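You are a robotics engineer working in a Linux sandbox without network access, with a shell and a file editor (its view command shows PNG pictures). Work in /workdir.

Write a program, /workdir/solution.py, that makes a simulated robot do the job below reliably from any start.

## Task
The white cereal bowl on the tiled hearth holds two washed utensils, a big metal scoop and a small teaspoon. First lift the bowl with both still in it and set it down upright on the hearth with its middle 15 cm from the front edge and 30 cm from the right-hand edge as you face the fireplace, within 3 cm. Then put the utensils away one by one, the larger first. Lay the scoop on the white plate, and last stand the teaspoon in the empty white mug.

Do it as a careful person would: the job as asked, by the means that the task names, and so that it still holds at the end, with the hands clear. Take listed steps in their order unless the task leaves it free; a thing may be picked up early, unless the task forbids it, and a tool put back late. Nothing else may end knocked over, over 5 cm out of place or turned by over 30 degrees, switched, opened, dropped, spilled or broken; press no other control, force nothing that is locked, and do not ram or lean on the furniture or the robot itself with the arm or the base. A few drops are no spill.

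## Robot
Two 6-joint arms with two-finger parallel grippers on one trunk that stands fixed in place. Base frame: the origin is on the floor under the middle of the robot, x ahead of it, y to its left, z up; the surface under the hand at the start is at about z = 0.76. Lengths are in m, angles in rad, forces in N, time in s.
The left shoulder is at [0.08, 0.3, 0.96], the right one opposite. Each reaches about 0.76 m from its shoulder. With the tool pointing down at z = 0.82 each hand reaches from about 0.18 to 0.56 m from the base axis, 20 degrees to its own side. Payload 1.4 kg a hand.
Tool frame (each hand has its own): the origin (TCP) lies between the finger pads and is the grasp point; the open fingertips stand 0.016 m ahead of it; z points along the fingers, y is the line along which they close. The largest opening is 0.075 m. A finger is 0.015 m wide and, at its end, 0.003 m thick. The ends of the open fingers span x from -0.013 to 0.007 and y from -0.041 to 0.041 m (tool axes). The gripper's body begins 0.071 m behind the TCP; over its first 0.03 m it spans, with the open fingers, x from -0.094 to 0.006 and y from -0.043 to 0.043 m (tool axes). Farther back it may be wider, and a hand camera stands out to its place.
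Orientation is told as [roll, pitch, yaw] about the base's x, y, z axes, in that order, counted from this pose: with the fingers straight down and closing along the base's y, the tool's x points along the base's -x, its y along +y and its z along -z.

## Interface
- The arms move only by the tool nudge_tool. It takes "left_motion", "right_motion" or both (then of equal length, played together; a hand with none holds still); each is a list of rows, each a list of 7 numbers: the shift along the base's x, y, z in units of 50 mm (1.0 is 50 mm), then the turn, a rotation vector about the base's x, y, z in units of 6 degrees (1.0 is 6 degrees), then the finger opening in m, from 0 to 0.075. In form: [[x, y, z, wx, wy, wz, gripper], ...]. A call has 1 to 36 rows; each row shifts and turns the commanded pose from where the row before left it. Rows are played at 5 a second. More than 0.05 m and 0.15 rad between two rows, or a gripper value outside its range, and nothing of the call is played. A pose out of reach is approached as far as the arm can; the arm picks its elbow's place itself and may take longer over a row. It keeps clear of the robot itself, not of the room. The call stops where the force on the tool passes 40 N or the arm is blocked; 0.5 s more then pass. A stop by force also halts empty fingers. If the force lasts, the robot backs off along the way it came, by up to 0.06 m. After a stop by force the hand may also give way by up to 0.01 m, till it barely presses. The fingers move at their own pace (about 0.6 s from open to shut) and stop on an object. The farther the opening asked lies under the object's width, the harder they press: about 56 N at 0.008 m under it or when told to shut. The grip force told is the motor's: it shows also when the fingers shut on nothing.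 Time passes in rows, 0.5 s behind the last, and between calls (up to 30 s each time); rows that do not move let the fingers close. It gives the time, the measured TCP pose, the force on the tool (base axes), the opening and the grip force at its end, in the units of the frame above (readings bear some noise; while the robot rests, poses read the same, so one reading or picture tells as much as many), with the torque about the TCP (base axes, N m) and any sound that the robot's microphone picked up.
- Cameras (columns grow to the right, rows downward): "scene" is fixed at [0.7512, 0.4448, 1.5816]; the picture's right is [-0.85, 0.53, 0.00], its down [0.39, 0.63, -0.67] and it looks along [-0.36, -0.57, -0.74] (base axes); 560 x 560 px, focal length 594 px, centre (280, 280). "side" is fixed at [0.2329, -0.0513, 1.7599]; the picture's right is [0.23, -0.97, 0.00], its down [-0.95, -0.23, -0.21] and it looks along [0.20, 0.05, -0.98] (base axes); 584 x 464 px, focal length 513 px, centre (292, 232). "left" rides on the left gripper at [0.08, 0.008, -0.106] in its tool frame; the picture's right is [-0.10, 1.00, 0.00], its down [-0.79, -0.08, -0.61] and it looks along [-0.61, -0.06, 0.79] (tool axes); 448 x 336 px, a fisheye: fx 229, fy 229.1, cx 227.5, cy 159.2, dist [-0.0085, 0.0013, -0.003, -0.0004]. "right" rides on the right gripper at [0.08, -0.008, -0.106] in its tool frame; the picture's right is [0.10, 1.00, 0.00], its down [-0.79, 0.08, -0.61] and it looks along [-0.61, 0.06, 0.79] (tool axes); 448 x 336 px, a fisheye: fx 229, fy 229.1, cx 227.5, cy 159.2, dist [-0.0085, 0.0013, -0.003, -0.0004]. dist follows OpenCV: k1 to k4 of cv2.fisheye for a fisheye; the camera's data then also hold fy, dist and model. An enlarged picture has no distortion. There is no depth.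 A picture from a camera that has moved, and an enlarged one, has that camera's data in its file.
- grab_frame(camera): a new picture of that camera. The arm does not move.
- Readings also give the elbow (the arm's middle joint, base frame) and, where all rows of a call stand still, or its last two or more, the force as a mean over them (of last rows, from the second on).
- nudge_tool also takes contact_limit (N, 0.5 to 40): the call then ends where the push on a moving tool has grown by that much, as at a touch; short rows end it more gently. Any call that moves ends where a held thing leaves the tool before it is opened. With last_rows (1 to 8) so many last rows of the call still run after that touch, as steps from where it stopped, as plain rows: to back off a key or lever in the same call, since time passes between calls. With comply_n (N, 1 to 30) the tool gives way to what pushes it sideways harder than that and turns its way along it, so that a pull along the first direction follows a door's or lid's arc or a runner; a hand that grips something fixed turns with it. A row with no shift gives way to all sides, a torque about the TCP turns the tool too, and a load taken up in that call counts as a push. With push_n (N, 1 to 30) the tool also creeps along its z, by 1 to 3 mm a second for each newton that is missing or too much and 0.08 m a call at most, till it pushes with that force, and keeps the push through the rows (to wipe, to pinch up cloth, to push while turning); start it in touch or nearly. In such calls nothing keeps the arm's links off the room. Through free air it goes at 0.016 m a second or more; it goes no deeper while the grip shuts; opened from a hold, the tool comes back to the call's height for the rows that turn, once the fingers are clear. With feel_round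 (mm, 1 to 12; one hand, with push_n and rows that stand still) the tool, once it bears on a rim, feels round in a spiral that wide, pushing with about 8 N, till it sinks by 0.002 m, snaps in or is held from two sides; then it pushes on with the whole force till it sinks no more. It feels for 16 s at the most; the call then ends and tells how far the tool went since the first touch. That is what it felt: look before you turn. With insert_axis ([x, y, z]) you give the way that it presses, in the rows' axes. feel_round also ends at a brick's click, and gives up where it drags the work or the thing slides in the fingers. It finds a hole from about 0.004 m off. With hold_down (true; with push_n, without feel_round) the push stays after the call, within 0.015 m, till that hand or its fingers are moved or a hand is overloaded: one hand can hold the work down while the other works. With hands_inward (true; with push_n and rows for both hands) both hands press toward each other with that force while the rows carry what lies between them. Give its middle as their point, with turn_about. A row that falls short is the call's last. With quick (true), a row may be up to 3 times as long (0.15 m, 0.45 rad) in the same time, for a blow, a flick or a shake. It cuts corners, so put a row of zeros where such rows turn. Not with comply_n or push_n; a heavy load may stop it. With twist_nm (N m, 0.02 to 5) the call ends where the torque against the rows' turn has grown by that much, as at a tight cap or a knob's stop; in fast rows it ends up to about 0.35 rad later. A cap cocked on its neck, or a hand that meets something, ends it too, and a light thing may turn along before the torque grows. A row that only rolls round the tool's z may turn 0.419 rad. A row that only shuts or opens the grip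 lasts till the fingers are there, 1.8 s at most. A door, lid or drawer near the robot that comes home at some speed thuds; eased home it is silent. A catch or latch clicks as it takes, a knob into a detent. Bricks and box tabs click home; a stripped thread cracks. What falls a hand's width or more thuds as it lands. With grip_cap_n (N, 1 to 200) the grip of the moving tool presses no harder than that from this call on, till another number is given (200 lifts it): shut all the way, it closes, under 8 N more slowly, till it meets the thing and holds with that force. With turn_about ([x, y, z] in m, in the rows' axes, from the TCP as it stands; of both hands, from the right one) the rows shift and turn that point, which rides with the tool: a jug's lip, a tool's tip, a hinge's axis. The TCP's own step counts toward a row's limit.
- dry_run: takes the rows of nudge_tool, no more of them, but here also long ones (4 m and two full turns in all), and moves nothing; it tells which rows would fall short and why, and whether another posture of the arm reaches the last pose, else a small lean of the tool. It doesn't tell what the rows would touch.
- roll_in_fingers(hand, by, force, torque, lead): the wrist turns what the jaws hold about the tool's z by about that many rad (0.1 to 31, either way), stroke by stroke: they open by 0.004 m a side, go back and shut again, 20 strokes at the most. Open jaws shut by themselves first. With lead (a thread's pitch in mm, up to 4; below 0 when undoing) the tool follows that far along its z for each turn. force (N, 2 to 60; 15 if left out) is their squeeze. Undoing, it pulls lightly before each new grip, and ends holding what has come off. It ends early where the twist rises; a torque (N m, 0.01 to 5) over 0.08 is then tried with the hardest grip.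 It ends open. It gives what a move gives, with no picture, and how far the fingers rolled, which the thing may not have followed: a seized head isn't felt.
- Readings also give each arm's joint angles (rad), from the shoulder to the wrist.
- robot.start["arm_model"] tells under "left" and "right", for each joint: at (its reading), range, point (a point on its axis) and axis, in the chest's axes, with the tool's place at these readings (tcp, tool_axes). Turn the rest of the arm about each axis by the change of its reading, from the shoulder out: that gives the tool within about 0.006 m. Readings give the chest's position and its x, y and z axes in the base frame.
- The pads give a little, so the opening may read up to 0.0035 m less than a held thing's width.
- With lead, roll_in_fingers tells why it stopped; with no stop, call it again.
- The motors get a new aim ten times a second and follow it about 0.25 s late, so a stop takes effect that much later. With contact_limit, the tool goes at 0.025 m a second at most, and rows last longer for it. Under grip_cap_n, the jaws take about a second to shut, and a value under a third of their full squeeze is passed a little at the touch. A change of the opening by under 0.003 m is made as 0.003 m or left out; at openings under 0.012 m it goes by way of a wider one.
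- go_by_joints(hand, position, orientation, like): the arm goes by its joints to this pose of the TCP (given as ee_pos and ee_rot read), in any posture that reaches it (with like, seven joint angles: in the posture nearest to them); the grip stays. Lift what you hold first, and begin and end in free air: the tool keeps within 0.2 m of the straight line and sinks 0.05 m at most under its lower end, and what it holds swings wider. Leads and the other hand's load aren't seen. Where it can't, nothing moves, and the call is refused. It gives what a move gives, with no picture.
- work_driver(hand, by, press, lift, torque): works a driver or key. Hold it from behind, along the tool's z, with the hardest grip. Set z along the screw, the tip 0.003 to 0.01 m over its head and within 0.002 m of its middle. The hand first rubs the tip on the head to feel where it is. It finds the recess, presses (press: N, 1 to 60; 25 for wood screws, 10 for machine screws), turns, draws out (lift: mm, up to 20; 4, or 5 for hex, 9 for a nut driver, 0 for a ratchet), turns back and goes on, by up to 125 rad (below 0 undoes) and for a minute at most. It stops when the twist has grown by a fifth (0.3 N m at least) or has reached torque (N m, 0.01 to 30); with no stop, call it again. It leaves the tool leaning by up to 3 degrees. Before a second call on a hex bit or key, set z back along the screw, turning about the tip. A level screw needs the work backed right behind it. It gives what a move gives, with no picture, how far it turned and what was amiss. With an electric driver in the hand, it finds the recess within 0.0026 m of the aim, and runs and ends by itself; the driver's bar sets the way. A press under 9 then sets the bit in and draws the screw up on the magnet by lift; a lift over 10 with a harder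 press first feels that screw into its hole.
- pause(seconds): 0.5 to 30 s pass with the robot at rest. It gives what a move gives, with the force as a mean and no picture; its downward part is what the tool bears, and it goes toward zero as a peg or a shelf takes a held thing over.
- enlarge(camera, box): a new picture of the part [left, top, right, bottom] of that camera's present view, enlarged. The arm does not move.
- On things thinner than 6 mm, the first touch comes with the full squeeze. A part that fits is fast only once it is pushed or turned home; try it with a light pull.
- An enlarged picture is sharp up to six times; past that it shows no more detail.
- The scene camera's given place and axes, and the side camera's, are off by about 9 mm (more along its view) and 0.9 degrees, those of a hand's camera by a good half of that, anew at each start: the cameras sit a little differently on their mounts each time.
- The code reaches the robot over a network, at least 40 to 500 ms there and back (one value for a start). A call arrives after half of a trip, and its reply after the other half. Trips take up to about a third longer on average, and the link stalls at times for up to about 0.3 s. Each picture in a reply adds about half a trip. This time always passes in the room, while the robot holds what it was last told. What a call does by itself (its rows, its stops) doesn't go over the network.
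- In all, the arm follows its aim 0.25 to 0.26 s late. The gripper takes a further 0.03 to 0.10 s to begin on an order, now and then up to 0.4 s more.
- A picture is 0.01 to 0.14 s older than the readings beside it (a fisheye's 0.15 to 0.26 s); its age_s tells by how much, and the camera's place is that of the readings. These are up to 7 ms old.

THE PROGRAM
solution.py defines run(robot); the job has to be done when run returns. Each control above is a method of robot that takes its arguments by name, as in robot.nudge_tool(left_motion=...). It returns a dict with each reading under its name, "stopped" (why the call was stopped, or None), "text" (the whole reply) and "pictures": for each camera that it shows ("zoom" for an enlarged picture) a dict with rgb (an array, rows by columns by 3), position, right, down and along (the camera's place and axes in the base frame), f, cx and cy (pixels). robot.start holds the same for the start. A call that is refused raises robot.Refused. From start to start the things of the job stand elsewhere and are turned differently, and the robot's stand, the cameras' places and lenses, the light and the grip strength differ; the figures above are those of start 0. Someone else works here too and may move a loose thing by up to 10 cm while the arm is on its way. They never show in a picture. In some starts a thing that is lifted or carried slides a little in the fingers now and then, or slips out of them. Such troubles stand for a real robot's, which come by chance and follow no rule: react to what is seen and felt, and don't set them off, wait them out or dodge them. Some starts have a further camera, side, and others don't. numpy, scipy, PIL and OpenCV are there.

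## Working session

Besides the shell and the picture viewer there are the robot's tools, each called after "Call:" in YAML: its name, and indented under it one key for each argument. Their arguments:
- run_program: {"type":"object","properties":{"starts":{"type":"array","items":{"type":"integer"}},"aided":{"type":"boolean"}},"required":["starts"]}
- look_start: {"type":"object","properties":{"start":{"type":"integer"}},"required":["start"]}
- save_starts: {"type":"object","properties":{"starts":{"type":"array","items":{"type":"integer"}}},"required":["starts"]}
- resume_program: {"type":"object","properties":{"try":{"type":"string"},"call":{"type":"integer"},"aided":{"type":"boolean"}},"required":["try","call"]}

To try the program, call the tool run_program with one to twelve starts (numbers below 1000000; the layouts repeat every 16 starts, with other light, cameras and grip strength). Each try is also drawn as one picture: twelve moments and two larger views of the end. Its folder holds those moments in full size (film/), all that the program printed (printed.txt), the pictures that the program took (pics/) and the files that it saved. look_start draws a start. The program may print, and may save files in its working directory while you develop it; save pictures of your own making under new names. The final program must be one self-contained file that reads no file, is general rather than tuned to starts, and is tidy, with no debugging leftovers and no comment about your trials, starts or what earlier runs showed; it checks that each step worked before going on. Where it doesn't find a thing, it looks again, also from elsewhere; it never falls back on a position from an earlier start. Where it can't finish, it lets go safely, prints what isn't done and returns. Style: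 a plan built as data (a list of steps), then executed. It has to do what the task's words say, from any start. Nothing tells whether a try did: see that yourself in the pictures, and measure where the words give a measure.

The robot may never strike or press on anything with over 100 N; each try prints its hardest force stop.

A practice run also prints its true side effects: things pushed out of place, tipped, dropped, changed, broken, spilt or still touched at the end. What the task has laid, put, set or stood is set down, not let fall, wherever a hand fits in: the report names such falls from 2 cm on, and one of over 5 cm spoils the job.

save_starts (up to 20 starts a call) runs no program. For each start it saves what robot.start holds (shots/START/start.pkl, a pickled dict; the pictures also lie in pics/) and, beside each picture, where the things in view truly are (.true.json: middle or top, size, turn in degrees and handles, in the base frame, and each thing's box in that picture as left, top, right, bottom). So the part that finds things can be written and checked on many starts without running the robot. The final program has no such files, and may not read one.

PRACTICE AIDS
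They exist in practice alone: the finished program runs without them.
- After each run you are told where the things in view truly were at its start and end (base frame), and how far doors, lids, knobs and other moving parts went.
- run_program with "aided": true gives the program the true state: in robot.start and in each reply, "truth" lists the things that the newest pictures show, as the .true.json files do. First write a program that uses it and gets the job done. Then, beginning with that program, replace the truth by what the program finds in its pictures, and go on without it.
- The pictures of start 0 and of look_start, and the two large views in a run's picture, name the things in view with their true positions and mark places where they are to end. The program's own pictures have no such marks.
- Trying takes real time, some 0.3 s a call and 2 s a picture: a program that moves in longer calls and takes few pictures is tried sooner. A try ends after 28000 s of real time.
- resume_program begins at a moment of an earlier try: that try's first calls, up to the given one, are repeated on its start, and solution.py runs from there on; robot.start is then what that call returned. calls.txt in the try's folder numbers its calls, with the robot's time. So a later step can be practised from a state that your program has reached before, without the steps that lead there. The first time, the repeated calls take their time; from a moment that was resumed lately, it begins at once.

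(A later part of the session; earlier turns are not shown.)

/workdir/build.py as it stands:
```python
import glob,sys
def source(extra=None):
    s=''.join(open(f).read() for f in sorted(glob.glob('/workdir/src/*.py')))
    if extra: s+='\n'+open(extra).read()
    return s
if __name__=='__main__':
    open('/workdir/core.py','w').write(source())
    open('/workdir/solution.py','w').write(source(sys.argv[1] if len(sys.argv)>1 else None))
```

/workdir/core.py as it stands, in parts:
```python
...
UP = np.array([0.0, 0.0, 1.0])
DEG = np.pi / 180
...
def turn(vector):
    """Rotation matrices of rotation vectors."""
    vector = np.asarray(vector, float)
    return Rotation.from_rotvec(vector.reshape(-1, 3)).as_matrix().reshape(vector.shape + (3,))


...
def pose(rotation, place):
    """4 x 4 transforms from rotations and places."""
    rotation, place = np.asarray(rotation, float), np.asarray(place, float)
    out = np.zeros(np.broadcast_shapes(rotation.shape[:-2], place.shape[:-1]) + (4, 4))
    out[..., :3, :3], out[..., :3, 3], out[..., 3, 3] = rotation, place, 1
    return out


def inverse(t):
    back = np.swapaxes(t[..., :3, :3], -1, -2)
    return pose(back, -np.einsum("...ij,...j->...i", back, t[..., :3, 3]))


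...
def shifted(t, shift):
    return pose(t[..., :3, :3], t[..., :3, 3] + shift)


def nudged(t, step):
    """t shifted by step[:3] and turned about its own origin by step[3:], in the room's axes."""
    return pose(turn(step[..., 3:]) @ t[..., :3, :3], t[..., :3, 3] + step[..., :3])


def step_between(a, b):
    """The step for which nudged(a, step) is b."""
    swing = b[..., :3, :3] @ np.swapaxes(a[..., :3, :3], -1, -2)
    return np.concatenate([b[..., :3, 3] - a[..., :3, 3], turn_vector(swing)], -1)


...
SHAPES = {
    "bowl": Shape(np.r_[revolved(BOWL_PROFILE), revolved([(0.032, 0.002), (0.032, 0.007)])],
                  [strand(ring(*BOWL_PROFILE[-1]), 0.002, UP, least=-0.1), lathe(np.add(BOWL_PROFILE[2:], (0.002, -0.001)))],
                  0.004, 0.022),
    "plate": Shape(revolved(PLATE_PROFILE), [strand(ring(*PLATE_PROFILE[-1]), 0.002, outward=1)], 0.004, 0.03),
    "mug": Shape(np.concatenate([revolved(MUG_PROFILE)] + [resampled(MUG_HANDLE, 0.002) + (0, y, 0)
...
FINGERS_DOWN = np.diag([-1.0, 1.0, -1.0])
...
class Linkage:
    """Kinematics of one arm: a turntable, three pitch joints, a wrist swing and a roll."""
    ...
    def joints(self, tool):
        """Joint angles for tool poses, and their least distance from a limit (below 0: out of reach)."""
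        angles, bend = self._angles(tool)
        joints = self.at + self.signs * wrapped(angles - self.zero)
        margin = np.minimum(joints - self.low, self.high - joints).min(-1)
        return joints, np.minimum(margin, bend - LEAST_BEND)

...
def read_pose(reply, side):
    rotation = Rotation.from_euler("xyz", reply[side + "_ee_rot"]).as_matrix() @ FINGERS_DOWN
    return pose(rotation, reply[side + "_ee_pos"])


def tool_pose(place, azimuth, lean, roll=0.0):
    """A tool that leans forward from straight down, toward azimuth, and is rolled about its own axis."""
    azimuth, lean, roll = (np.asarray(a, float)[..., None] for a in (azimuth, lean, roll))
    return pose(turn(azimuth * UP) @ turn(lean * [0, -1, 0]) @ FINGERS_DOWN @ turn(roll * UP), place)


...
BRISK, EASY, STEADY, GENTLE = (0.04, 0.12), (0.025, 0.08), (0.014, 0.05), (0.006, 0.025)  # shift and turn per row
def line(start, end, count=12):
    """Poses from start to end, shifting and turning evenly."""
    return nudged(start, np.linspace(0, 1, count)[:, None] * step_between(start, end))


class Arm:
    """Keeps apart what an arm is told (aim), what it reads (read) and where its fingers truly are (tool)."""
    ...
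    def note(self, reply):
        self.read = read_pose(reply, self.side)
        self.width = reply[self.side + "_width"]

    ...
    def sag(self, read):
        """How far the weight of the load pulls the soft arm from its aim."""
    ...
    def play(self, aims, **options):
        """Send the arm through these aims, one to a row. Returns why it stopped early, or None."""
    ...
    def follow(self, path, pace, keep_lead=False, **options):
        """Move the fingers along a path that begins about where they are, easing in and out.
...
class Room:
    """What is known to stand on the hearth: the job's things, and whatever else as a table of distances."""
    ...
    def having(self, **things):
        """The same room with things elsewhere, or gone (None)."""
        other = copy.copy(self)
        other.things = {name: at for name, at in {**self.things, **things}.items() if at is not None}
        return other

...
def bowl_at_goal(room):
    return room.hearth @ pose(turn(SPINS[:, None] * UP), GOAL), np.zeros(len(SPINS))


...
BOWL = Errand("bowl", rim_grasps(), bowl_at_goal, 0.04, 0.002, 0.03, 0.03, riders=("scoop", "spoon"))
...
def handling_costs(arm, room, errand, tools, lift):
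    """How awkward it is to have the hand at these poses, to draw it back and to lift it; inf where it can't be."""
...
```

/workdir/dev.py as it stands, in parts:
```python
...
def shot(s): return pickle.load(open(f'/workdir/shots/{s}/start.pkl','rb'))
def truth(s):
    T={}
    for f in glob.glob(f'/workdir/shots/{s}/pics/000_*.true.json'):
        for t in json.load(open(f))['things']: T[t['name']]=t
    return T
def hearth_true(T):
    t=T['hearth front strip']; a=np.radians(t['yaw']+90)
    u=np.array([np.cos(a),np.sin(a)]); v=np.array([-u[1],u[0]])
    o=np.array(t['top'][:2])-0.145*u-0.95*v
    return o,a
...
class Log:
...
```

View /workdir/v/a.png

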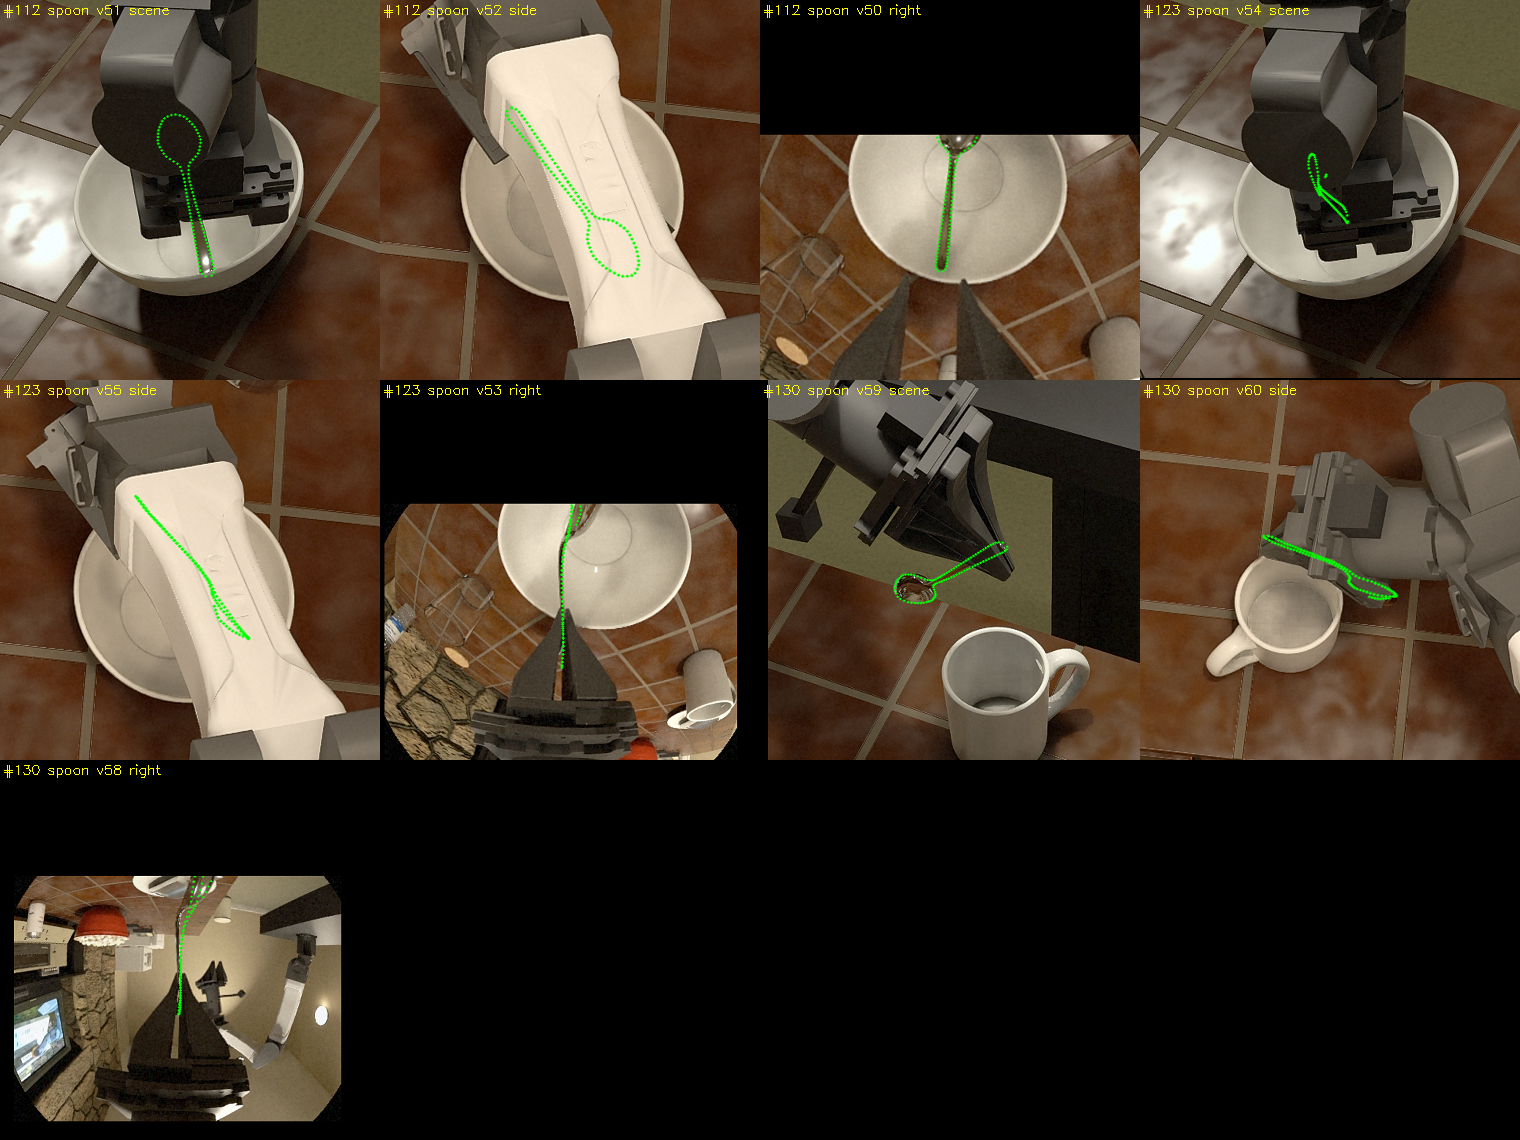

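```bash
cd /workdir && python - <<'E'
import dev
for n,t in dev.truth(0).items():
    print(n,t.get('centre',t.get('top')),t['size'])
E
cat > exp_block.py <<'E'
def run(robot):
    np.set_printoptions(precision=3,suppress=True,linewidth=200)
    arm=Arm(robot,'left')
    r=robot.dry_run(left_motion=[[0,0,0,0,0,0,0.075]]); print('DRY',r['text'][:400])
    r=robot.dry_run(left_motion=[[20,0,0,0,0,0,0.075]]); print('DRY',r['text'][:600])
    arm.opening=0.0
    for lean,x,nrows in ((0.0,0.36,1),(0.7,0.42,1),(0.95,0.45,1),(0.95,0.45,6)):
        top=tool_pose((x,0.34,0.86),0,lean,0)
        arm.follow(line(arm.tool,top),EASY)
        e=Rotation.from_matrix(top[:3,:3]@FINGERS_DOWN).as_euler('xyz')
        r=robot.go_by_joints(hand='left',position=top[:3,3].tolist(),orientation=e.tolist())
        before=arm.read; arm.note(r); print('GBJ moved',step_between(before,arm.read),'lag',step_between(arm.read,top),r['stopped'],r['time']); arm.aim=top
        arm.follow(line(arm.tool,shifted(top,-0.075*UP)),STEADY)
        for k in range(26):
            stop=arm.play(line(arm.aim,shifted(arm.aim,-0.006*UP),nrows+1)[1:]) if False else None
            want=shifted(arm.aim,-0.006*UP)
            rows=[[0,0,-0.12/nrows,0,0,0,0.0]]*nrows
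            r=robot.nudge_tool(left_motion=rows); prev=arm.read; arm.note(r); arm.aim=want
            lag=step_between(prev if r['stopped'] else arm.read,want)
            if np.linalg.norm(lag[:3])>0.04 or r['stopped']: print(lean,k,'lag %.3f %.3f'%(np.linalg.norm(lag[:3]),np.linalg.norm(lag[3:])),'dq',arm.link.joints(want)[0]-arm.link.joints(prev if r['stopped'] else arm.read)[0],'F%.0f'%np.linalg.norm(r['left_contact_force']),'t%.1f'%r['time'],r['stopped'])
            if r['stopped']: arm.aim=arm.read; break
        arm.follow(line(arm.tool,top),STEADY)
E
python build.py exp_block.py
```

```text
cereal bowl [0.66, -0.076, 0.794] [0.15, 0.148, 0.068]
hearth front strip [0.445, 0.4, 0.76] [1.76, 0.25]
popcorn scoop [0.684, -0.079, 0.841] [0.219, 0.075, 0.041]
side plate [0.493, 0.152, 0.77] [0.2, 0.197, 0.02]
teaspoon [0.66, -0.077, 0.824] [0.14, 0.029, 0.014]
mug [0.404, -0.06, 0.807] [0.116, 0.078, 0.095]
salt shaker [0.64, -0.216, 0.804] [0.042, 0.042, 0.088]
tumbler [0.66, -0.3, 0.806] [0.08, 0.078, 0.092]
popcorn bowl [0.765, 0.537, 0.825] [0.24, 0.24, 0.129]
```

Call:
run_program:
  starts: [0]
  aided: true

```text
start 0: the program ran to its end; ended at 66 s after 49 calls; force stops 4, the hardest at 47 N; side effects: none; picture: runs/015_start0/film.png
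truly, at the start (base frame, m): cereal bowl middle [0.66, -0.076, 0.794], turned -90.0 degrees; hearth front strip top [0.445, 0.4, 0.76], turned -90.0 degrees; popcorn scoop middle [0.684, -0.079, 0.841], turned -78.0 degrees; side plate middle [0.493, 0.152, 0.77], turned -157.0 degrees; teaspoon middle [0.66, -0.077, 0.824], turned -90.0 degrees; mug middle [0.404, -0.06, 0.807], turned -5.0 degrees; salt shaker middle [0.64, -0.216, 0.804], turned -90.0 degrees; tumbler middle [0.66, -0.3, 0.806], turned -90.0 degrees; popcorn bowl middle [0.765, 0.537, 0.825], turned -90.0 degrees
truly, at the end (base frame, m): cereal bowl middle [0.66, -0.076, 0.794], turned -90.0 degrees; hearth front strip top [0.445, 0.4, 0.76], turned -90.0 degrees; popcorn scoop middle [0.684, -0.079, 0.841], turned -78.0 degrees; side plate middle [0.493, 0.152, 0.77], turned -157.0 degrees; teaspoon middle [0.66, -0.077, 0.824], turned -90.0 degrees; mug middle [0.404, -0.06, 0.807], turned -5.0 degrees; salt shaker middle [0.64, -0.216, 0.804], turned -90.0 degrees; tumbler middle [0.66, -0.3, 0.806], turned -90.0 degrees; popcorn bowl middle [0.765, 0.537, 0.825], turned -90.0 degrees
DRY every row is in reach
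DRY left hand would fall short: row 1 (row 1: joint 4 at its end (1 is at the shoulder); short by 0.876 m and 0.0 rad; no clear posture reaches the last pose from here)
GBJ moved [0. 0. 0. 0. 0. 0.] lag [-0.     0.001  0.002  0.    -0.01  -0.006] None 3.0
0.0 8 lag 0.043 0.006 dq [-0.001  0.107  0.042 -0.153 -0.003 -0.004] F31 t13.2 None
0.0 9 lag 0.046 0.016 dq [-0.     0.114  0.044 -0.174 -0.002 -0.004] F33 t14.1 None
0.0 10 lag 0.052 0.021 dq [-0.     0.128  0.05  -0.199 -0.002 -0.004] F35 t15.0 None
0.0 11 lag 0.058 0.021 dq [-0.     0.147  0.05  -0.217 -0.002 -0.004] F3 t16.0 stopped in row 1 (left hand): the force on the tool passed its limit at 42 N (the readings are from after the stop); the commanded pose is now the measured one
GBJ moved [-0.008 -0.001  0.003 -0.004  0.023 -0.002] lag [ 0.002  0.     0.004 -0.002 -0.007  0.003] None 22.6
0.7 6 lag 0.027 0.031 dq [ 0.     0.113 -0.017 -0.066  0.002  0.004] F7 t31.2 stopped in row 1 (left hand): the force on the tool passed its limit at 47 N (the readings are from after the stop); the commanded pose is now the measured one
GBJ moved [-0.  0.  0.  0.  0.  0.] lag [-0.    -0.     0.    -0.006 -0.001  0.001] None 36.8
0.95 5 lag 0.019 0.005 dq [-0.001  0.095 -0.01  -0.085 -0.002  0.005] F2 t44.6 stopped in row 1 (left hand): the force on the tool passed its limit at 45 N (the readings are from after the stop); the commanded pose is now the measured one
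GBJ moved [-0.     0.     0.001 -0.003  0.001 -0.   ] lag [ 0.002  0.001  0.004 -0.    -0.009  0.003] None 49.6
0.95 5 lag 0.019 0.004 dq [ 0.002  0.096 -0.009 -0.088  0.004  0.005] F3 t63.3 stopped in row 6 (left hand): the force on the tool passed its limit at 42 N (the readings are from after the stop); the commanded pose is now the measured one
```

```bash
cd /workdir && cat > t_lag.py <<'E'
from dev import *; from core import *; import sys
np.set_printoptions(precision=3,suppress=True,linewidth=200)
rows=[]
for run in sys.argv[1:]:
    L=Log(run); s=int(run.split('start')[1])%16
    sh=shot(s); links={k:Linkage(sh['arm_model'][k],np.array(sh['chest position'])) for k in ('left','right')}
    dirty=False
    for e in L.log:
        if e['tag']!='play': continue
        if 'bowl' in e['load'] and not dirty:
            a=Arm.__new__(Arm); a.link=links[e['side']]; a.load=e['load']; a.bearing=True
            rd=e['before'] if e['stop'] else e['read']
            lag=step_between(rd,e['aims'][-1]); sg=a.sag(rd)
            dq=a.link.joints(e['aims'][-1])[0]-a.link.joints(rd)[0]
            rows.append((np.linalg.norm(lag[3:]),np.linalg.norm(lag[:3]),np.linalg.norm(sg[3:]),np.linalg.norm(sg[:3]),dq,run,e['n'],bool(e['stop'])))
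        dirty|=bool(e['stop'])
rows.sort(key=lambda r:-r[0])
for r in rows[:26]: print('rot %.3f pos %.3f | sag rot %.3f pos %.3f'%r[:4],*r[4:])
E
OMP_NUM_THREADS=1 python t_lag.py 013_start0 013_start2 014_start1 014_start10 014_start17 014_start3 014_start4 014_start6 014_start7 014_start9; sed -n '/> take bowl/,/> take_stock/p' runs/014_start6/log.txt | cut -c1-170 | head -40
```

```text
[24 t=42]  > take bowl Way(right cost5.64 grasp[-0.026 -0.063  0.054] place(0.498 -0.298 0.760 hd46 dip-0 up1.00))
[24 t=42]   route right [ 0.654 -0.085  0.868] cost0.07 top0.977 
[26 t=104]   hand view [14] right placed doubt0.6 [ 6.871 -1.389  2.579  0.209 -0.053  0.496]
[28 t=104]   #26 find_standing bowl v[15, 16, 14] sc0.50 seen1.04 ag0.77 (0.705 -0.027 0.760 hd0 dip-0 up1.00) ERR(-2 -1 0) 
[30 t=108]   reach miss [ 0.008  1.479  2.637  0.053 -0.06   0.231] F [0.2 0.  2.2]
[32 t=112]   reach miss [-0.218 -0.704 -0.049  0.192  0.205 -0.197] F [-6.5 -1.7  2.2]
[33 t=115]   fingers 0.0 w0.0128
[34 t=119]   STOP stopped in row 15 (right hand): the arm was blocked; the commanded pose is now the measured one
[34 t=119]   play 15 tool [ 0.68  -0.092  0.81 ] F [ 4.2  1.7 -1.5] w0.0116
[35 t=124]   play 17 tool [ 0.688 -0.086  0.821] F [-8.1 -3.3 -4.3] w0.0116
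[36 t=126]   STOP stopped in row 7 (right hand): the arm was blocked; the commanded pose is now the measured one
[36 t=126]   play 7 tool [ 0.663 -0.098  0.814] F [ 0.4  0.5 -1.4] w0.0116
[36 t=126]  < take Way(right cost5.64 grasp[-0.026 -0.063  0.054] place(0.498 -0.298 0.760 hd46 dip-0 up1.00)) 1s
[36 t=126]  > bring bowl right [ 0.525 -0.361  0.814]
[36 t=126]   > check_load right bowl
[37 t=126]    hand view [17] right placed doubt0.3 [-0.391  1.475 -0.001  0.1    0.141  0.193]
[39 t=126]    #35 find_held bowl v[18, 19, 17] sc0.36 seen1.01 ag0.65 (0.687 -0.025 0.766 hd2 dip2 up0.99) ERR(-3 -1 2) 
[41 t=126]   #36 find_standing plate v[18, 19, 17, 20, 21] sc0.62 seen0.92 ag0.88 (0.548 0.212 0.760 hd0 dip-0 up1.00) ERR(-3 -2 2) 
[41 t=126]   #37 find_standing glass v[18, 19, 17, 20, 21] sc0.59 seen2.57 ag0.41 (0.710 -0.348 0.760 hd0 dip-0 up1.00) ERR(-0 -2 0) 
[41 t=126]   #38 find_standing glass v[18, 19, 17, 20, 21] sc0.58 seen2.57 ag0.41 (0.710 -0.347 0.760 hd0 dip-0 up1.00) ERR(-0 -2 0) 
[41 t=126]   #39 find_standing mug v[18, 19, 17, 20, 21] sc0.42 seen1.12 ag0.56 (0.465 -0.148 0.760 hd177 dip-0 up1.00) ERR(-2 -2 2) yaw-1 
[41 t=126]   #40 find_standing mug v[18, 19, 17, 20, 21] sc0.42 seen1.12 ag0.56 (0.465 -0.147 0.760 hd177 dip-0 up1.00) ERR(-2 -1 2) yaw-0 
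[41 t=126]   route right [ 0.526 -0.363  0.844] cost1.19 top0.915 
[42 t=140]   play 33 tool [ 0.551 -0.358  0.879] F [-1.3  0.5 -2.7] w0.0113
[42 t=140]   > check_load right bowl
[43 t=140]    hand view [22] right placed doubt0.5 [ 3.661 -1.449 -0.841  0.231  0.336 -0.411]
[45 t=140]    #42 find_held bowl v[23, 24, 22] sc0.32 seen0.70 ag0.74 (0.532 -0.289 0.831 hd44 dip-5 up0.99) ERR(-3 -2 1) 
[47 t=140]   #43 find_standing plate v[23, 24, 22, 25, 26] sc0.55 seen0.83 ag0.87 (0.548 0.212 0.760 hd0 dip-0 up1.00) ERR(-3 -2 2) 
[47 t=140]   #44 find_standing glass v[23, 24, 22, 25, 26] sc0.68 seen3.11 ag0.40 (0.707 -0.347 0.760 hd0 dip-0 up1.00) ERR(-4 -2 0) 
[47 t=140]   #45 find_standing glass v[23, 24, 22, 25, 26] sc0.68 seen3.11 ag0.41 (0.707 -0.347 0.760 hd0 dip-0 up1.00) ERR(-4 -2 0) 
[47 t=140]   #46 find_standing mug v[23, 24, 22, 25, 26] sc1.27 seen2.71 ag0.68 (0.465 -0.147 0.760 hd177 dip-0 up1.00) ERR(-2 -1 2) yaw-1 
[47 t=140]   route right [ 0.525 -0.363  0.843] cost0.01 top0.878 
[48 t=146]   play 5 tool [ 0.551 -0.356  0.871] F [ 3.1 -2.  -4. ] w0.0113
[48 t=146]   > check_load right bowl
[49 t=146]    hand view [27] right placed doubt0.5 [ 0.129 -0.215 -1.064 -0.012  0.028 -0.014]
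[51 t=146]    #48 find_held bowl v[28, 29, 27] sc0.32 seen0.68 ag0.78 (0.526 -0.286 0.824 hd47 dip-6 up0.99) ERR(-3 -2 0) 
[53 t=146]   #49 find_standing plate v[28, 29, 27, 30, 31] sc0.55 seen0.81 ag0.88 (0.548 0.212 0.760 hd0 dip-0 up1.00) ERR(-3 -2 2) 
[53 t=146]   #50 find_standing glass v[28, 29, 27, 30, 31] sc0.67 seen3.11 ag0.40 (0.707 -0.346 0.760 hd0 dip-0 up1.00) ERR(-4 -1 0) 
[53 t=146]   #51 find_standing glass v[28, 29, 27, 30, 31] sc0.67 seen3.11 ag0.40 (0.707 -0.346 0.760 hd0 dip-0 up1.00) ERR(-4 -1 0) 
[53 t=146]   #52 find_standing mug v[28, 29, 27, 30, 31] sc1.29 seen2.71 ag0.69 (0.465 -0.147 0.760 hd177 dip-0 up1.00) ERR(-2 -1 2) yaw-1 Traceback (most recent call last):
  File "/workdir/t_lag.py", line 5, in <module>
    L=Log(run); s=int(run.split('start')[1])%16
  File "/workdir/dev.py", line 75, in __init__
    s.dir=f'/workdir/runs/{name}'; d=pickle.load(open(s.dir+'/log.pkl','rb')); s.log=d['log']; s.raw=d['views']; s.cache={}
                                                 ~~~~^^^^^^^^^^^^^^^^^^^^^^^
FileNotFoundError: [Errno 2] No such file or directory: '/workdir/runs/013_start2/log.pkl'
```

```bash
cd /workdir && OMP_NUM_THREADS=1 python t_lag.py 013_start0 014_start1 014_start10 014_start17 014_start3 014_start4 014_start6 014_start7 014_start9; grep -h "< choose.*Way" runs/014_*/log.txt | grep "0.05[0-9]\]" | cut -c1-120
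```

```text
rot 0.200 pos 0.066 | sag rot 0.200 pos 0.066 [ 0.001 -0.016 -0.059 -0.109 -0.002  0.039] 014_start6 34 True
rot 0.193 pos 0.066 | sag rot 0.177 pos 0.052 [-0.001 -0.056 -0.038 -0.074  0.015  0.035] 014_start4 39 False
rot 0.187 pos 0.069 | sag rot 0.175 pos 0.058 [ 0.002 -0.057 -0.026 -0.088  0.009 -0.036] 014_start9 38 False
rot 0.183 pos 0.059 | sag rot 0.178 pos 0.052 [-0.001 -0.043 -0.032 -0.085  0.018  0.033] 014_start4 38 False
rot 0.177 pos 0.067 | sag rot 0.177 pos 0.059 [ 0.003 -0.061 -0.016 -0.085  0.008 -0.034] 014_start9 37 False
rot 0.175 pos 0.059 | sag rot 0.167 pos 0.047 [ 0.    -0.052 -0.04  -0.056  0.029  0.036] 014_start1 38 False
rot 0.170 pos 0.049 | sag rot 0.179 pos 0.053 [-0.    -0.023 -0.034 -0.09   0.019  0.033] 014_start4 37 False
rot 0.168 pos 0.061 | sag rot 0.155 pos 0.050 [ 0.001 -0.058 -0.026 -0.082  0.023  0.005] 014_start17 50 False
rot 0.167 pos 0.056 | sag rot 0.178 pos 0.060 [ 0.001 -0.031 -0.031 -0.09   0.007 -0.035] 014_start9 36 False
rot 0.167 pos 0.050 | sag rot 0.177 pos 0.056 [ 0.001 -0.021 -0.026 -0.11  -0.004  0.028] 014_start1 51 False
rot 0.167 pos 0.063 | sag rot 0.153 pos 0.050 [ 0.001 -0.063 -0.026 -0.071  0.02  -0.026] 014_start10 36 False
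rot 0.167 pos 0.061 | sag rot 0.158 pos 0.051 [ 0.002 -0.058 -0.027 -0.077  0.03   0.007] 014_start17 51 False
rot 0.166 pos 0.053 | sag rot 0.168 pos 0.049 [ 0.001 -0.044 -0.03  -0.067  0.03   0.033] 014_start1 37 False
rot 0.161 pos 0.061 | sag rot 0.149 pos 0.047 [ 0.002 -0.06  -0.034 -0.062 -0.01   0.021] 014_start7 36 False
rot 0.159 pos 0.058 | sag rot 0.144 pos 0.044 [ 0.    -0.058 -0.033 -0.061  0.033  0.009] 014_start17 37 False
rot 0.157 pos 0.051 | sag rot 0.164 pos 0.056 [-0.001 -0.021 -0.029 -0.099 -0.017  0.032] 014_start4 52 False
rot 0.157 pos 0.052 | sag rot 0.179 pos 0.057 [ 0.005 -0.029 -0.029 -0.09  -0.004  0.022] 014_start1 44 False
rot 0.156 pos 0.059 | sag rot 0.140 pos 0.045 [ 0.001 -0.052 -0.044 -0.06  -0.005  0.001] 013_start0 36 False
rot 0.156 pos 0.090 | sag rot 0.154 pos 0.058 [-0.002 -0.097 -0.043 -0.016  0.029 -0.041] 014_start3 42 True
rot 0.156 pos 0.057 | sag rot 0.154 pos 0.050 [-0.    -0.043 -0.034 -0.072  0.02  -0.027] 014_start10 35 False
rot 0.155 pos 0.070 | sag rot 0.158 pos 0.059 [-0.002 -0.063 -0.025 -0.067  0.029 -0.04 ] 014_start3 36 False
rot 0.154 pos 0.043 | sag rot 0.170 pos 0.049 [ 0.002 -0.025 -0.024 -0.081  0.029  0.034] 014_start1 36 False
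rot 0.150 pos 0.063 | sag rot 0.159 pos 0.060 [-0.    -0.043 -0.034 -0.074  0.027 -0.04 ] 014_start3 35 False
rot 0.150 pos 0.045 | sag rot 0.177 pos 0.057 [-0.    -0.022 -0.018 -0.099 -0.006  0.027] 014_start1 52 False
rot 0.149 pos 0.052 | sag rot 0.151 pos 0.049 [ 0.001 -0.044 -0.024 -0.075 -0.011  0.022] 014_start7 35 False
rot 0.148 pos 0.050 | sag rot 0.164 pos 0.055 [-0.002 -0.022 -0.035 -0.082 -0.018  0.029] 014_start4 45 False
[24 t=42]  < choose Way(left cost3.29 grasp[-0.061  0.031  0.055] place(0.462 -0.244 0.760 hd-59 dip-0 up1.00)) 7s
[24 t=45]  < choose Way(left cost5.51 grasp[-0.047 -0.05   0.055] place(0.565 0.011 0.760 hd-75 dip-0 up1.00)) 7s
[24 t=45]  < choose Way(left cost3.62 grasp[-0.058  0.039  0.059] place(0.456 -0.236 0.760 hd-45 dip-0 up1.00)) 12s
[24 t=43]  < choose Way(left cost14.18 grasp[-0.003 -0.068  0.054] place(0.628 -0.072 0.760 hd-106 dip-0 up1.00)) 4s
[81 t=183]  < choose Way(right cost9.74 grasp[-0.037 -0.057  0.054] place(0.628 -0.072 0.760 hd60 dip-0 up1.00)) 5s
[24 t=49]  < choose Way(left cost3.39 grasp[-0.054  0.041  0.054] place(0.506 -0.198 0.760 hd-75 dip-0 up1.00)) 4s
[98 t=262]  < choose Way(right cost1.41 grasp[ 0.063 -0.028  0.057] place(0.506 -0.198 0.760 hd-150 dip-0 up1.00)) 3s
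[24 t=42]  < choose Way(right cost5.64 grasp[-0.026 -0.063  0.054] place(0.498 -0.298 0.760 hd46 dip-0 up1.00)) 13s
[105 t=217]  < choose Way(right cost4.42 grasp[-0.067  0.017  0.056] place(0.498 -0.298 0.760 hd16 dip-0 up1.00)) 7s
[124 t=263]  < choose Way(right cost4.35 grasp[-0.067  0.017  0.056] place(0.498 -0.298 0.760 hd16 dip-0 up1.00)) 7s
[143 t=315]  < choose Way(right cost4.29 grasp[-0.069  0.005  0.056] place(0.498 -0.298 0.760 hd16 dip-0 up1.00)) 7s
[162 t=366]  < choose Way(right cost4.35 grasp[-0.067  0.017  0.056] place(0.498 -0.298 0.760 hd16 dip-0 up1.00)) 8s
[181 t=413]  < choose Way(right cost4.24 grasp[-0.069  0.005  0.056] place(0.498 -0.298 0.760 hd30 dip-0 up1.00)) 8s
[200 t=460]  < choose Way(right cost4.35 grasp[-0.067  0.017  0.056] place(0.498 -0.298 0.760 hd16 dip-0 up1.00)) 8s
[219 t=507]  < choose Way(right cost5.29 grasp[-0.069  0.005  0.056] place(0.498 -0.298 0.760 hd30 dip-0 up1.00)) 6s
[238 t=549]  < choose Way(right cost5.99 grasp[-0.069  0.005  0.056] place(0.498 -0.298 0.760 hd30 dip-0 up1.00)) 5s
[257 t=591]  < choose Way(right cost6.05 grasp[-0.069  0.005  0.056] place(0.498 -0.298 0.760 hd30 dip-0 up1.00)) 5s
[276 t=633]  < choose Way(right cost6.20 grasp[-0.069  0.005  0.056] place(0.498 -0.298 0.760 hd30 dip-0 up1.00)) 4s
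[295 t=672]  < choose Way(right cost8.40 grasp[-0.069  0.005  0.056] place(0.498 -0.298 0.760 hd30 dip-0 up1.00)) 5s
[24 t=46]  < choose Way(right cost3.74 grasp[-0.056 -0.041  0.056] place(0.447 -0.252 0.760 hd29 dip-0 up1.00)) 15s
[24 t=46]  < choose Way(right cost4.93 grasp[-0.061  0.031  0.054] place(0.399 -0.306 0.760 hd-45 dip-0 up1.00)) 7s
```

```bash
cd /workdir && python - <<'E'
from dev import *; from core import *
L=Log('014_start6')
P=[e for e in L.log if e['tag']=='play']
a=[e for e in P if e['n']==32][0]; b=[e for e in P if e['n']==34][0]
aim=a['aims'][-1]; s=step_between(aim,b['aims'][-1]); print(s, step_between(a['read'],aim))
open('exp_block.py','w').write(f'''
def run(robot):
    np.set_printoptions(precision=3,suppress=True,linewidth=200)
    aim0=np.array({aim.tolist()}); s=np.array({s.tolist()})
    S=dict(aim=aim0,q=robot.start['right_joint angles'])
    def go(tag,steps):
        steps=np.array(steps,float)
        r=robot.nudge_tool(right_motion=np.c_[steps/np.repeat([0.05,6*DEG],3),np.zeros(len(steps))].tolist())
        for st in steps: S['aim']=nudged(S['aim'],st)
        rd=read_pose(r,'right'); lag=step_between(rd,S['aim'])
        print(tag,'z%.3f lag %.3f %.3f'%(rd[2,3]-aim0[2,3],np.linalg.norm(lag[:3]),np.linalg.norm(lag[3:])),'w%.4f t%.1f'%(r['right_width'],r['time']),len(steps),r['stopped'])
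        return r['stopped']
    def reset():
        e=Rotation.from_matrix(aim0[:3,:3]@FINGERS_DOWN).as_euler('xyz')
        try: r=robot.go_by_joints(hand='right',position=aim0[:3,3].tolist(),orientation=e.tolist(),like=list(S['q'])); print('reset',step_between(aim0,read_pose(r,'right')),r['stopped'])
        except robot.Refused as x: print('refused',x)
        S['aim']=aim0
    up=np.array([0,0,0.005,0,0,0])
    def back():
        go('back',[step_between(S['aim'],aim0)/14]*14)
    # A: take-up and lift in one call
    if not go('A',[s/10]*10+[up]*10):
        if not go('A rest',[0*up]*4):
            if not go('A small',[0.2*up]*7): back()
    reset()
    # B: take-up in three calls, then small lifts
    for k in range(12):
        if go(f'B{{k}}',[s/12]*4 if k<3 else [up]*2): break
    else: back()
    reset()
    # C: one-row calls
    for k in range(12):
        if go(f'C{{k}}',[s/5] if k<5 else [2*up]): break
    else: back()
    reset()
''')
E
python build.py exp_block.py; sed -n 30,38p runs/014_start6/calls.txt | cut -c1-150
```

```text
[ 0.02826709  0.01346019  0.06127     0.09998033 -0.16538297 -0.01818745] [ 0.00248721 -0.00069705 -0.00467988 -0.00327833 -0.00479559  0.00461361]
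30 108.1 s nudge_tool
31 110.2 s nudge_tool
32 112.2 s nudge_tool
33 115.3 s nudge_tool
34 119.4 s nudge_tool
35 123.5 s nudge_tool
36 126.0 s nudge_tool
37 126.2 s grab_frame
38 126.4 s enlarge
```

Call:
resume_program:
  try: "014_start6"
  call: 33
  aided: true

```text
start 6: the program ran to its end; ended at 135 s after 15 calls; force stops 0; side effects: snack bowl is still touched; picture: runs/016_start6/film.png
truly, at the start (base frame, m): cereal bowl middle [0.71, -0.03, 0.794], turned -90.0 degrees; hearth front strip top [0.495, 0.35, 0.76], turned -90.0 degrees; popcorn scoop middle [0.734, -0.033, 0.841], turned -78.0 degrees; side plate middle [0.556, 0.211, 0.77], turned 151.0 degrees; teaspoon middle [0.71, -0.031, 0.824], turned -90.0 degrees; mug middle [0.451, -0.147, 0.807], turned 177.0 degrees; tumbler middle [0.71, -0.35, 0.806], turned -90.0 degrees; salt shaker middle [0.69, -0.17, 0.804], turned -90.0 degrees
truly, at the end (base frame, m): cereal bowl middle [0.714, -0.026, 0.8], turned -89.0 degrees; hearth front strip top [0.495, 0.35, 0.76], turned -90.0 degrees; popcorn scoop middle [0.735, -0.038, 0.848], turned -74.0 degrees; side plate middle [0.556, 0.211, 0.77], turned 151.0 degrees; teaspoon middle [0.712, -0.032, 0.83], turned -87.0 degrees; mug middle [0.451, -0.147, 0.807], turned 177.0 degrees; salt shaker middle [0.69, -0.17, 0.804], turned -90.0 degrees; tumbler middle [0.71, -0.35, 0.806], turned -90.0 degrees; coaster middle [1.055, -0.29, 0.763], turned -90.0 degrees; orange drink can middle [0.961, 0.232, 0.825], turned -108.0 degrees
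A z0.009 lag 0.112 0.314 w0.0125 t120.4 20 stopped in row 20 (right hand): the arm was blocked; the commanded pose is now the measured one
reset [-0.006 -0.002  0.001 -0.034  0.031  0.008] None
B0 z0.001 lag 0.025 0.095 w0.0113 t122.7 4 None
B1 z0.002 lag 0.045 0.149 w0.0113 t124.2 4 None
B2 z-0.001 lag 0.070 0.220 w0.0113 t126.1 4 stopped in row 4 (right hand): the arm was blocked; the commanded pose is now the measured one
reset [-0.001 -0.002 -0.002 -0.011  0.01  -0.003] None
C0 z-0.000 lag 0.015 0.047 w0.0113 t127.8 1 None
C1 z-0.001 lag 0.029 0.091 w0.0113 t128.6 1 None
C2 z0.001 lag 0.041 0.130 w0.0113 t129.6 1 None
C3 z0.002 lag 0.053 0.168 w0.0113 t130.4 1 None
C4 z0.010 lag 0.056 0.174 w0.0113 t131.2 1 None
C5 z0.009 lag 0.068 0.188 w0.0113 t132.0 1 None
C6 z0.011 lag 0.075 0.198 w0.0113 t133.0 1 None
C7 z0.000 lag 0.098 0.268 w0.0113 t134.3 1 stopped in row 1 (right hand): the arm was blocked; the commanded pose is now the measured one
reset [ 0.001 -0.001 -0.002 -0.017  0.006  0.001] None
```

```bash
cd /workdir && cat > t_sagopt.py <<'E'
from dev import *; from core import *; import sys
np.set_printoptions(precision=3,suppress=True,linewidth=200)
def world(s):
    T=truth(s); sh=shot(s)
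    class R: start=sh
    arms={k:Arm(R,k) for k in ('left','right')}
    room=Room(); o,a=hearth_true(T); room.hearth=pose(turn(a*UP),[o[0],o[1],0.76])
    def stand(n): t=T[n]; return pose(turn(t['yaw']*DEG*UP),t['centre'][:2]+[0.76])
    th=dict(bowl=stand('cereal bowl'),plate=stand('side plate'),mug=stand('mug')@pose(np.eye(3),[-0.0185,0,0]))
    for k,n in (('shaker','salt shaker'),('glass','tumbler')):
        if n in T: th[k]=stand(n)
    for k,n in (('scoop','popcorn scoop'),('spoon','teaspoon')):
        t=T[n]; th[k]=pose(turn(t['yaw']*DEG*UP),t['centre'])@pose(np.eye(3),-SHAPES[k].middle)
    room.things=th; return arms,room
if __name__=='__main__':
  for s in range(16):
    arms,room=world(s); g,gc=BOWL.grasps; out=f'{s:2d} bowl {room.things["bowl"][:2,3]}'
    for arm in arms.values():
        tools=room.things['bowl']@g; c=gc+1.5*(1+tools[:,2,2])**2+handling_costs(arm,room,BOWL,tools,0.03); ok=np.flatnonzero(np.isfinite(c))
        res=[]
        places=bowl_at_goal(room)[0]; without=room.having(bowl=None,scoop=None,spoon=None)
        for i in ok:
            arm.load={n:inverse(tools[i])@room.things[n] for n in ('bowl','scoop','spoon')}; arm.bearing=True
            sg=np.linalg.norm(arm.sag(tools[i])[3:]); res.append((sg,c[i],i))
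        res.sort(); good=[]
        for sg,ci,i in res:
            if good and ci>good[-1][1]-0.5: continue
            pc=handling_costs(arm,without,BOWL,places@g[i],0.03)
            if np.isfinite(pc.min()) and (not good or ci+pc.min()<good[-1][1]-0.3): good.append((sg,ci+pc.min()))
        out+=f' | {arm.side[0]} '+' '.join('%.3f/%.1f'%x for x in good)
    print(out,flush=True)
E
OMP_NUM_THREADS=1 python t_sagopt.py
```

```text
 0 bowl [ 0.66  -0.076] | l 0.159/3.0 0.175/2.4 0.186/1.6 | r 0.134/1.5 0.134/0.8 0.143/0.2
 1 bowl [0.66  0.088] | l 0.125/1.6 0.137/1.2 0.140/0.7 | r 0.177/2.5 0.186/1.6
 2 bowl [ 0.578 -0.02 ] | l 0.117/1.5 0.148/0.8 | r 0.109/0.8 0.115/0.2
 3 bowl [0.744 0.362] | l 0.142/2.8 0.161/2.4 0.162/1.3 | r 
 4 bowl [0.71  0.137] | l 0.150/1.5 0.162/1.0 | r 
 5 bowl [ 0.604 -0.02 ] | l 0.150/1.6 | r 0.117/1.1 0.121/0.6 0.129/0.1
 6 bowl [ 0.71 -0.03] | l  | r 0.158/3.0 0.174/1.7
 7 bowl [ 0.66  -0.082] | l 0.194/1.9 | r 0.134/0.7
 8 bowl [0.709 0.03 ] | l 0.158/3.0 0.174/1.5 | r 0.188/2.7
 9 bowl [ 0.718 -0.07 ] | l  | r 0.164/2.6 0.164/2.0 0.176/1.3
10 bowl [0.687 0.447] | l 0.121/2.1 0.136/0.8 | r 
11 bowl [0.698 0.03 ] | l 0.156/2.7 0.157/1.8 0.172/1.2 | r 0.186/2.4 0.190/1.7
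12 bowl [ 0.54 -0.07] | l 0.108/1.8 0.111/1.4 0.125/1.1 | r 0.095/0.5 0.113/0.0
13 bowl [0.61  0.013] | l 0.113/2.7 0.126/1.5 0.173/1.1 | r 0.133/0.8 0.139/0.1
14 bowl [0.66  0.015] | l 0.134/2.2 0.148/1.2 0.160/0.7 | r 0.145/2.6 0.149/1.9 0.156/1.1
15 bowl [0.669 0.03 ] | l 0.137/2.2 0.148/1.7 0.150/1.3 0.162/0.8 | r 0.146/3.1 0.165/1.5
```

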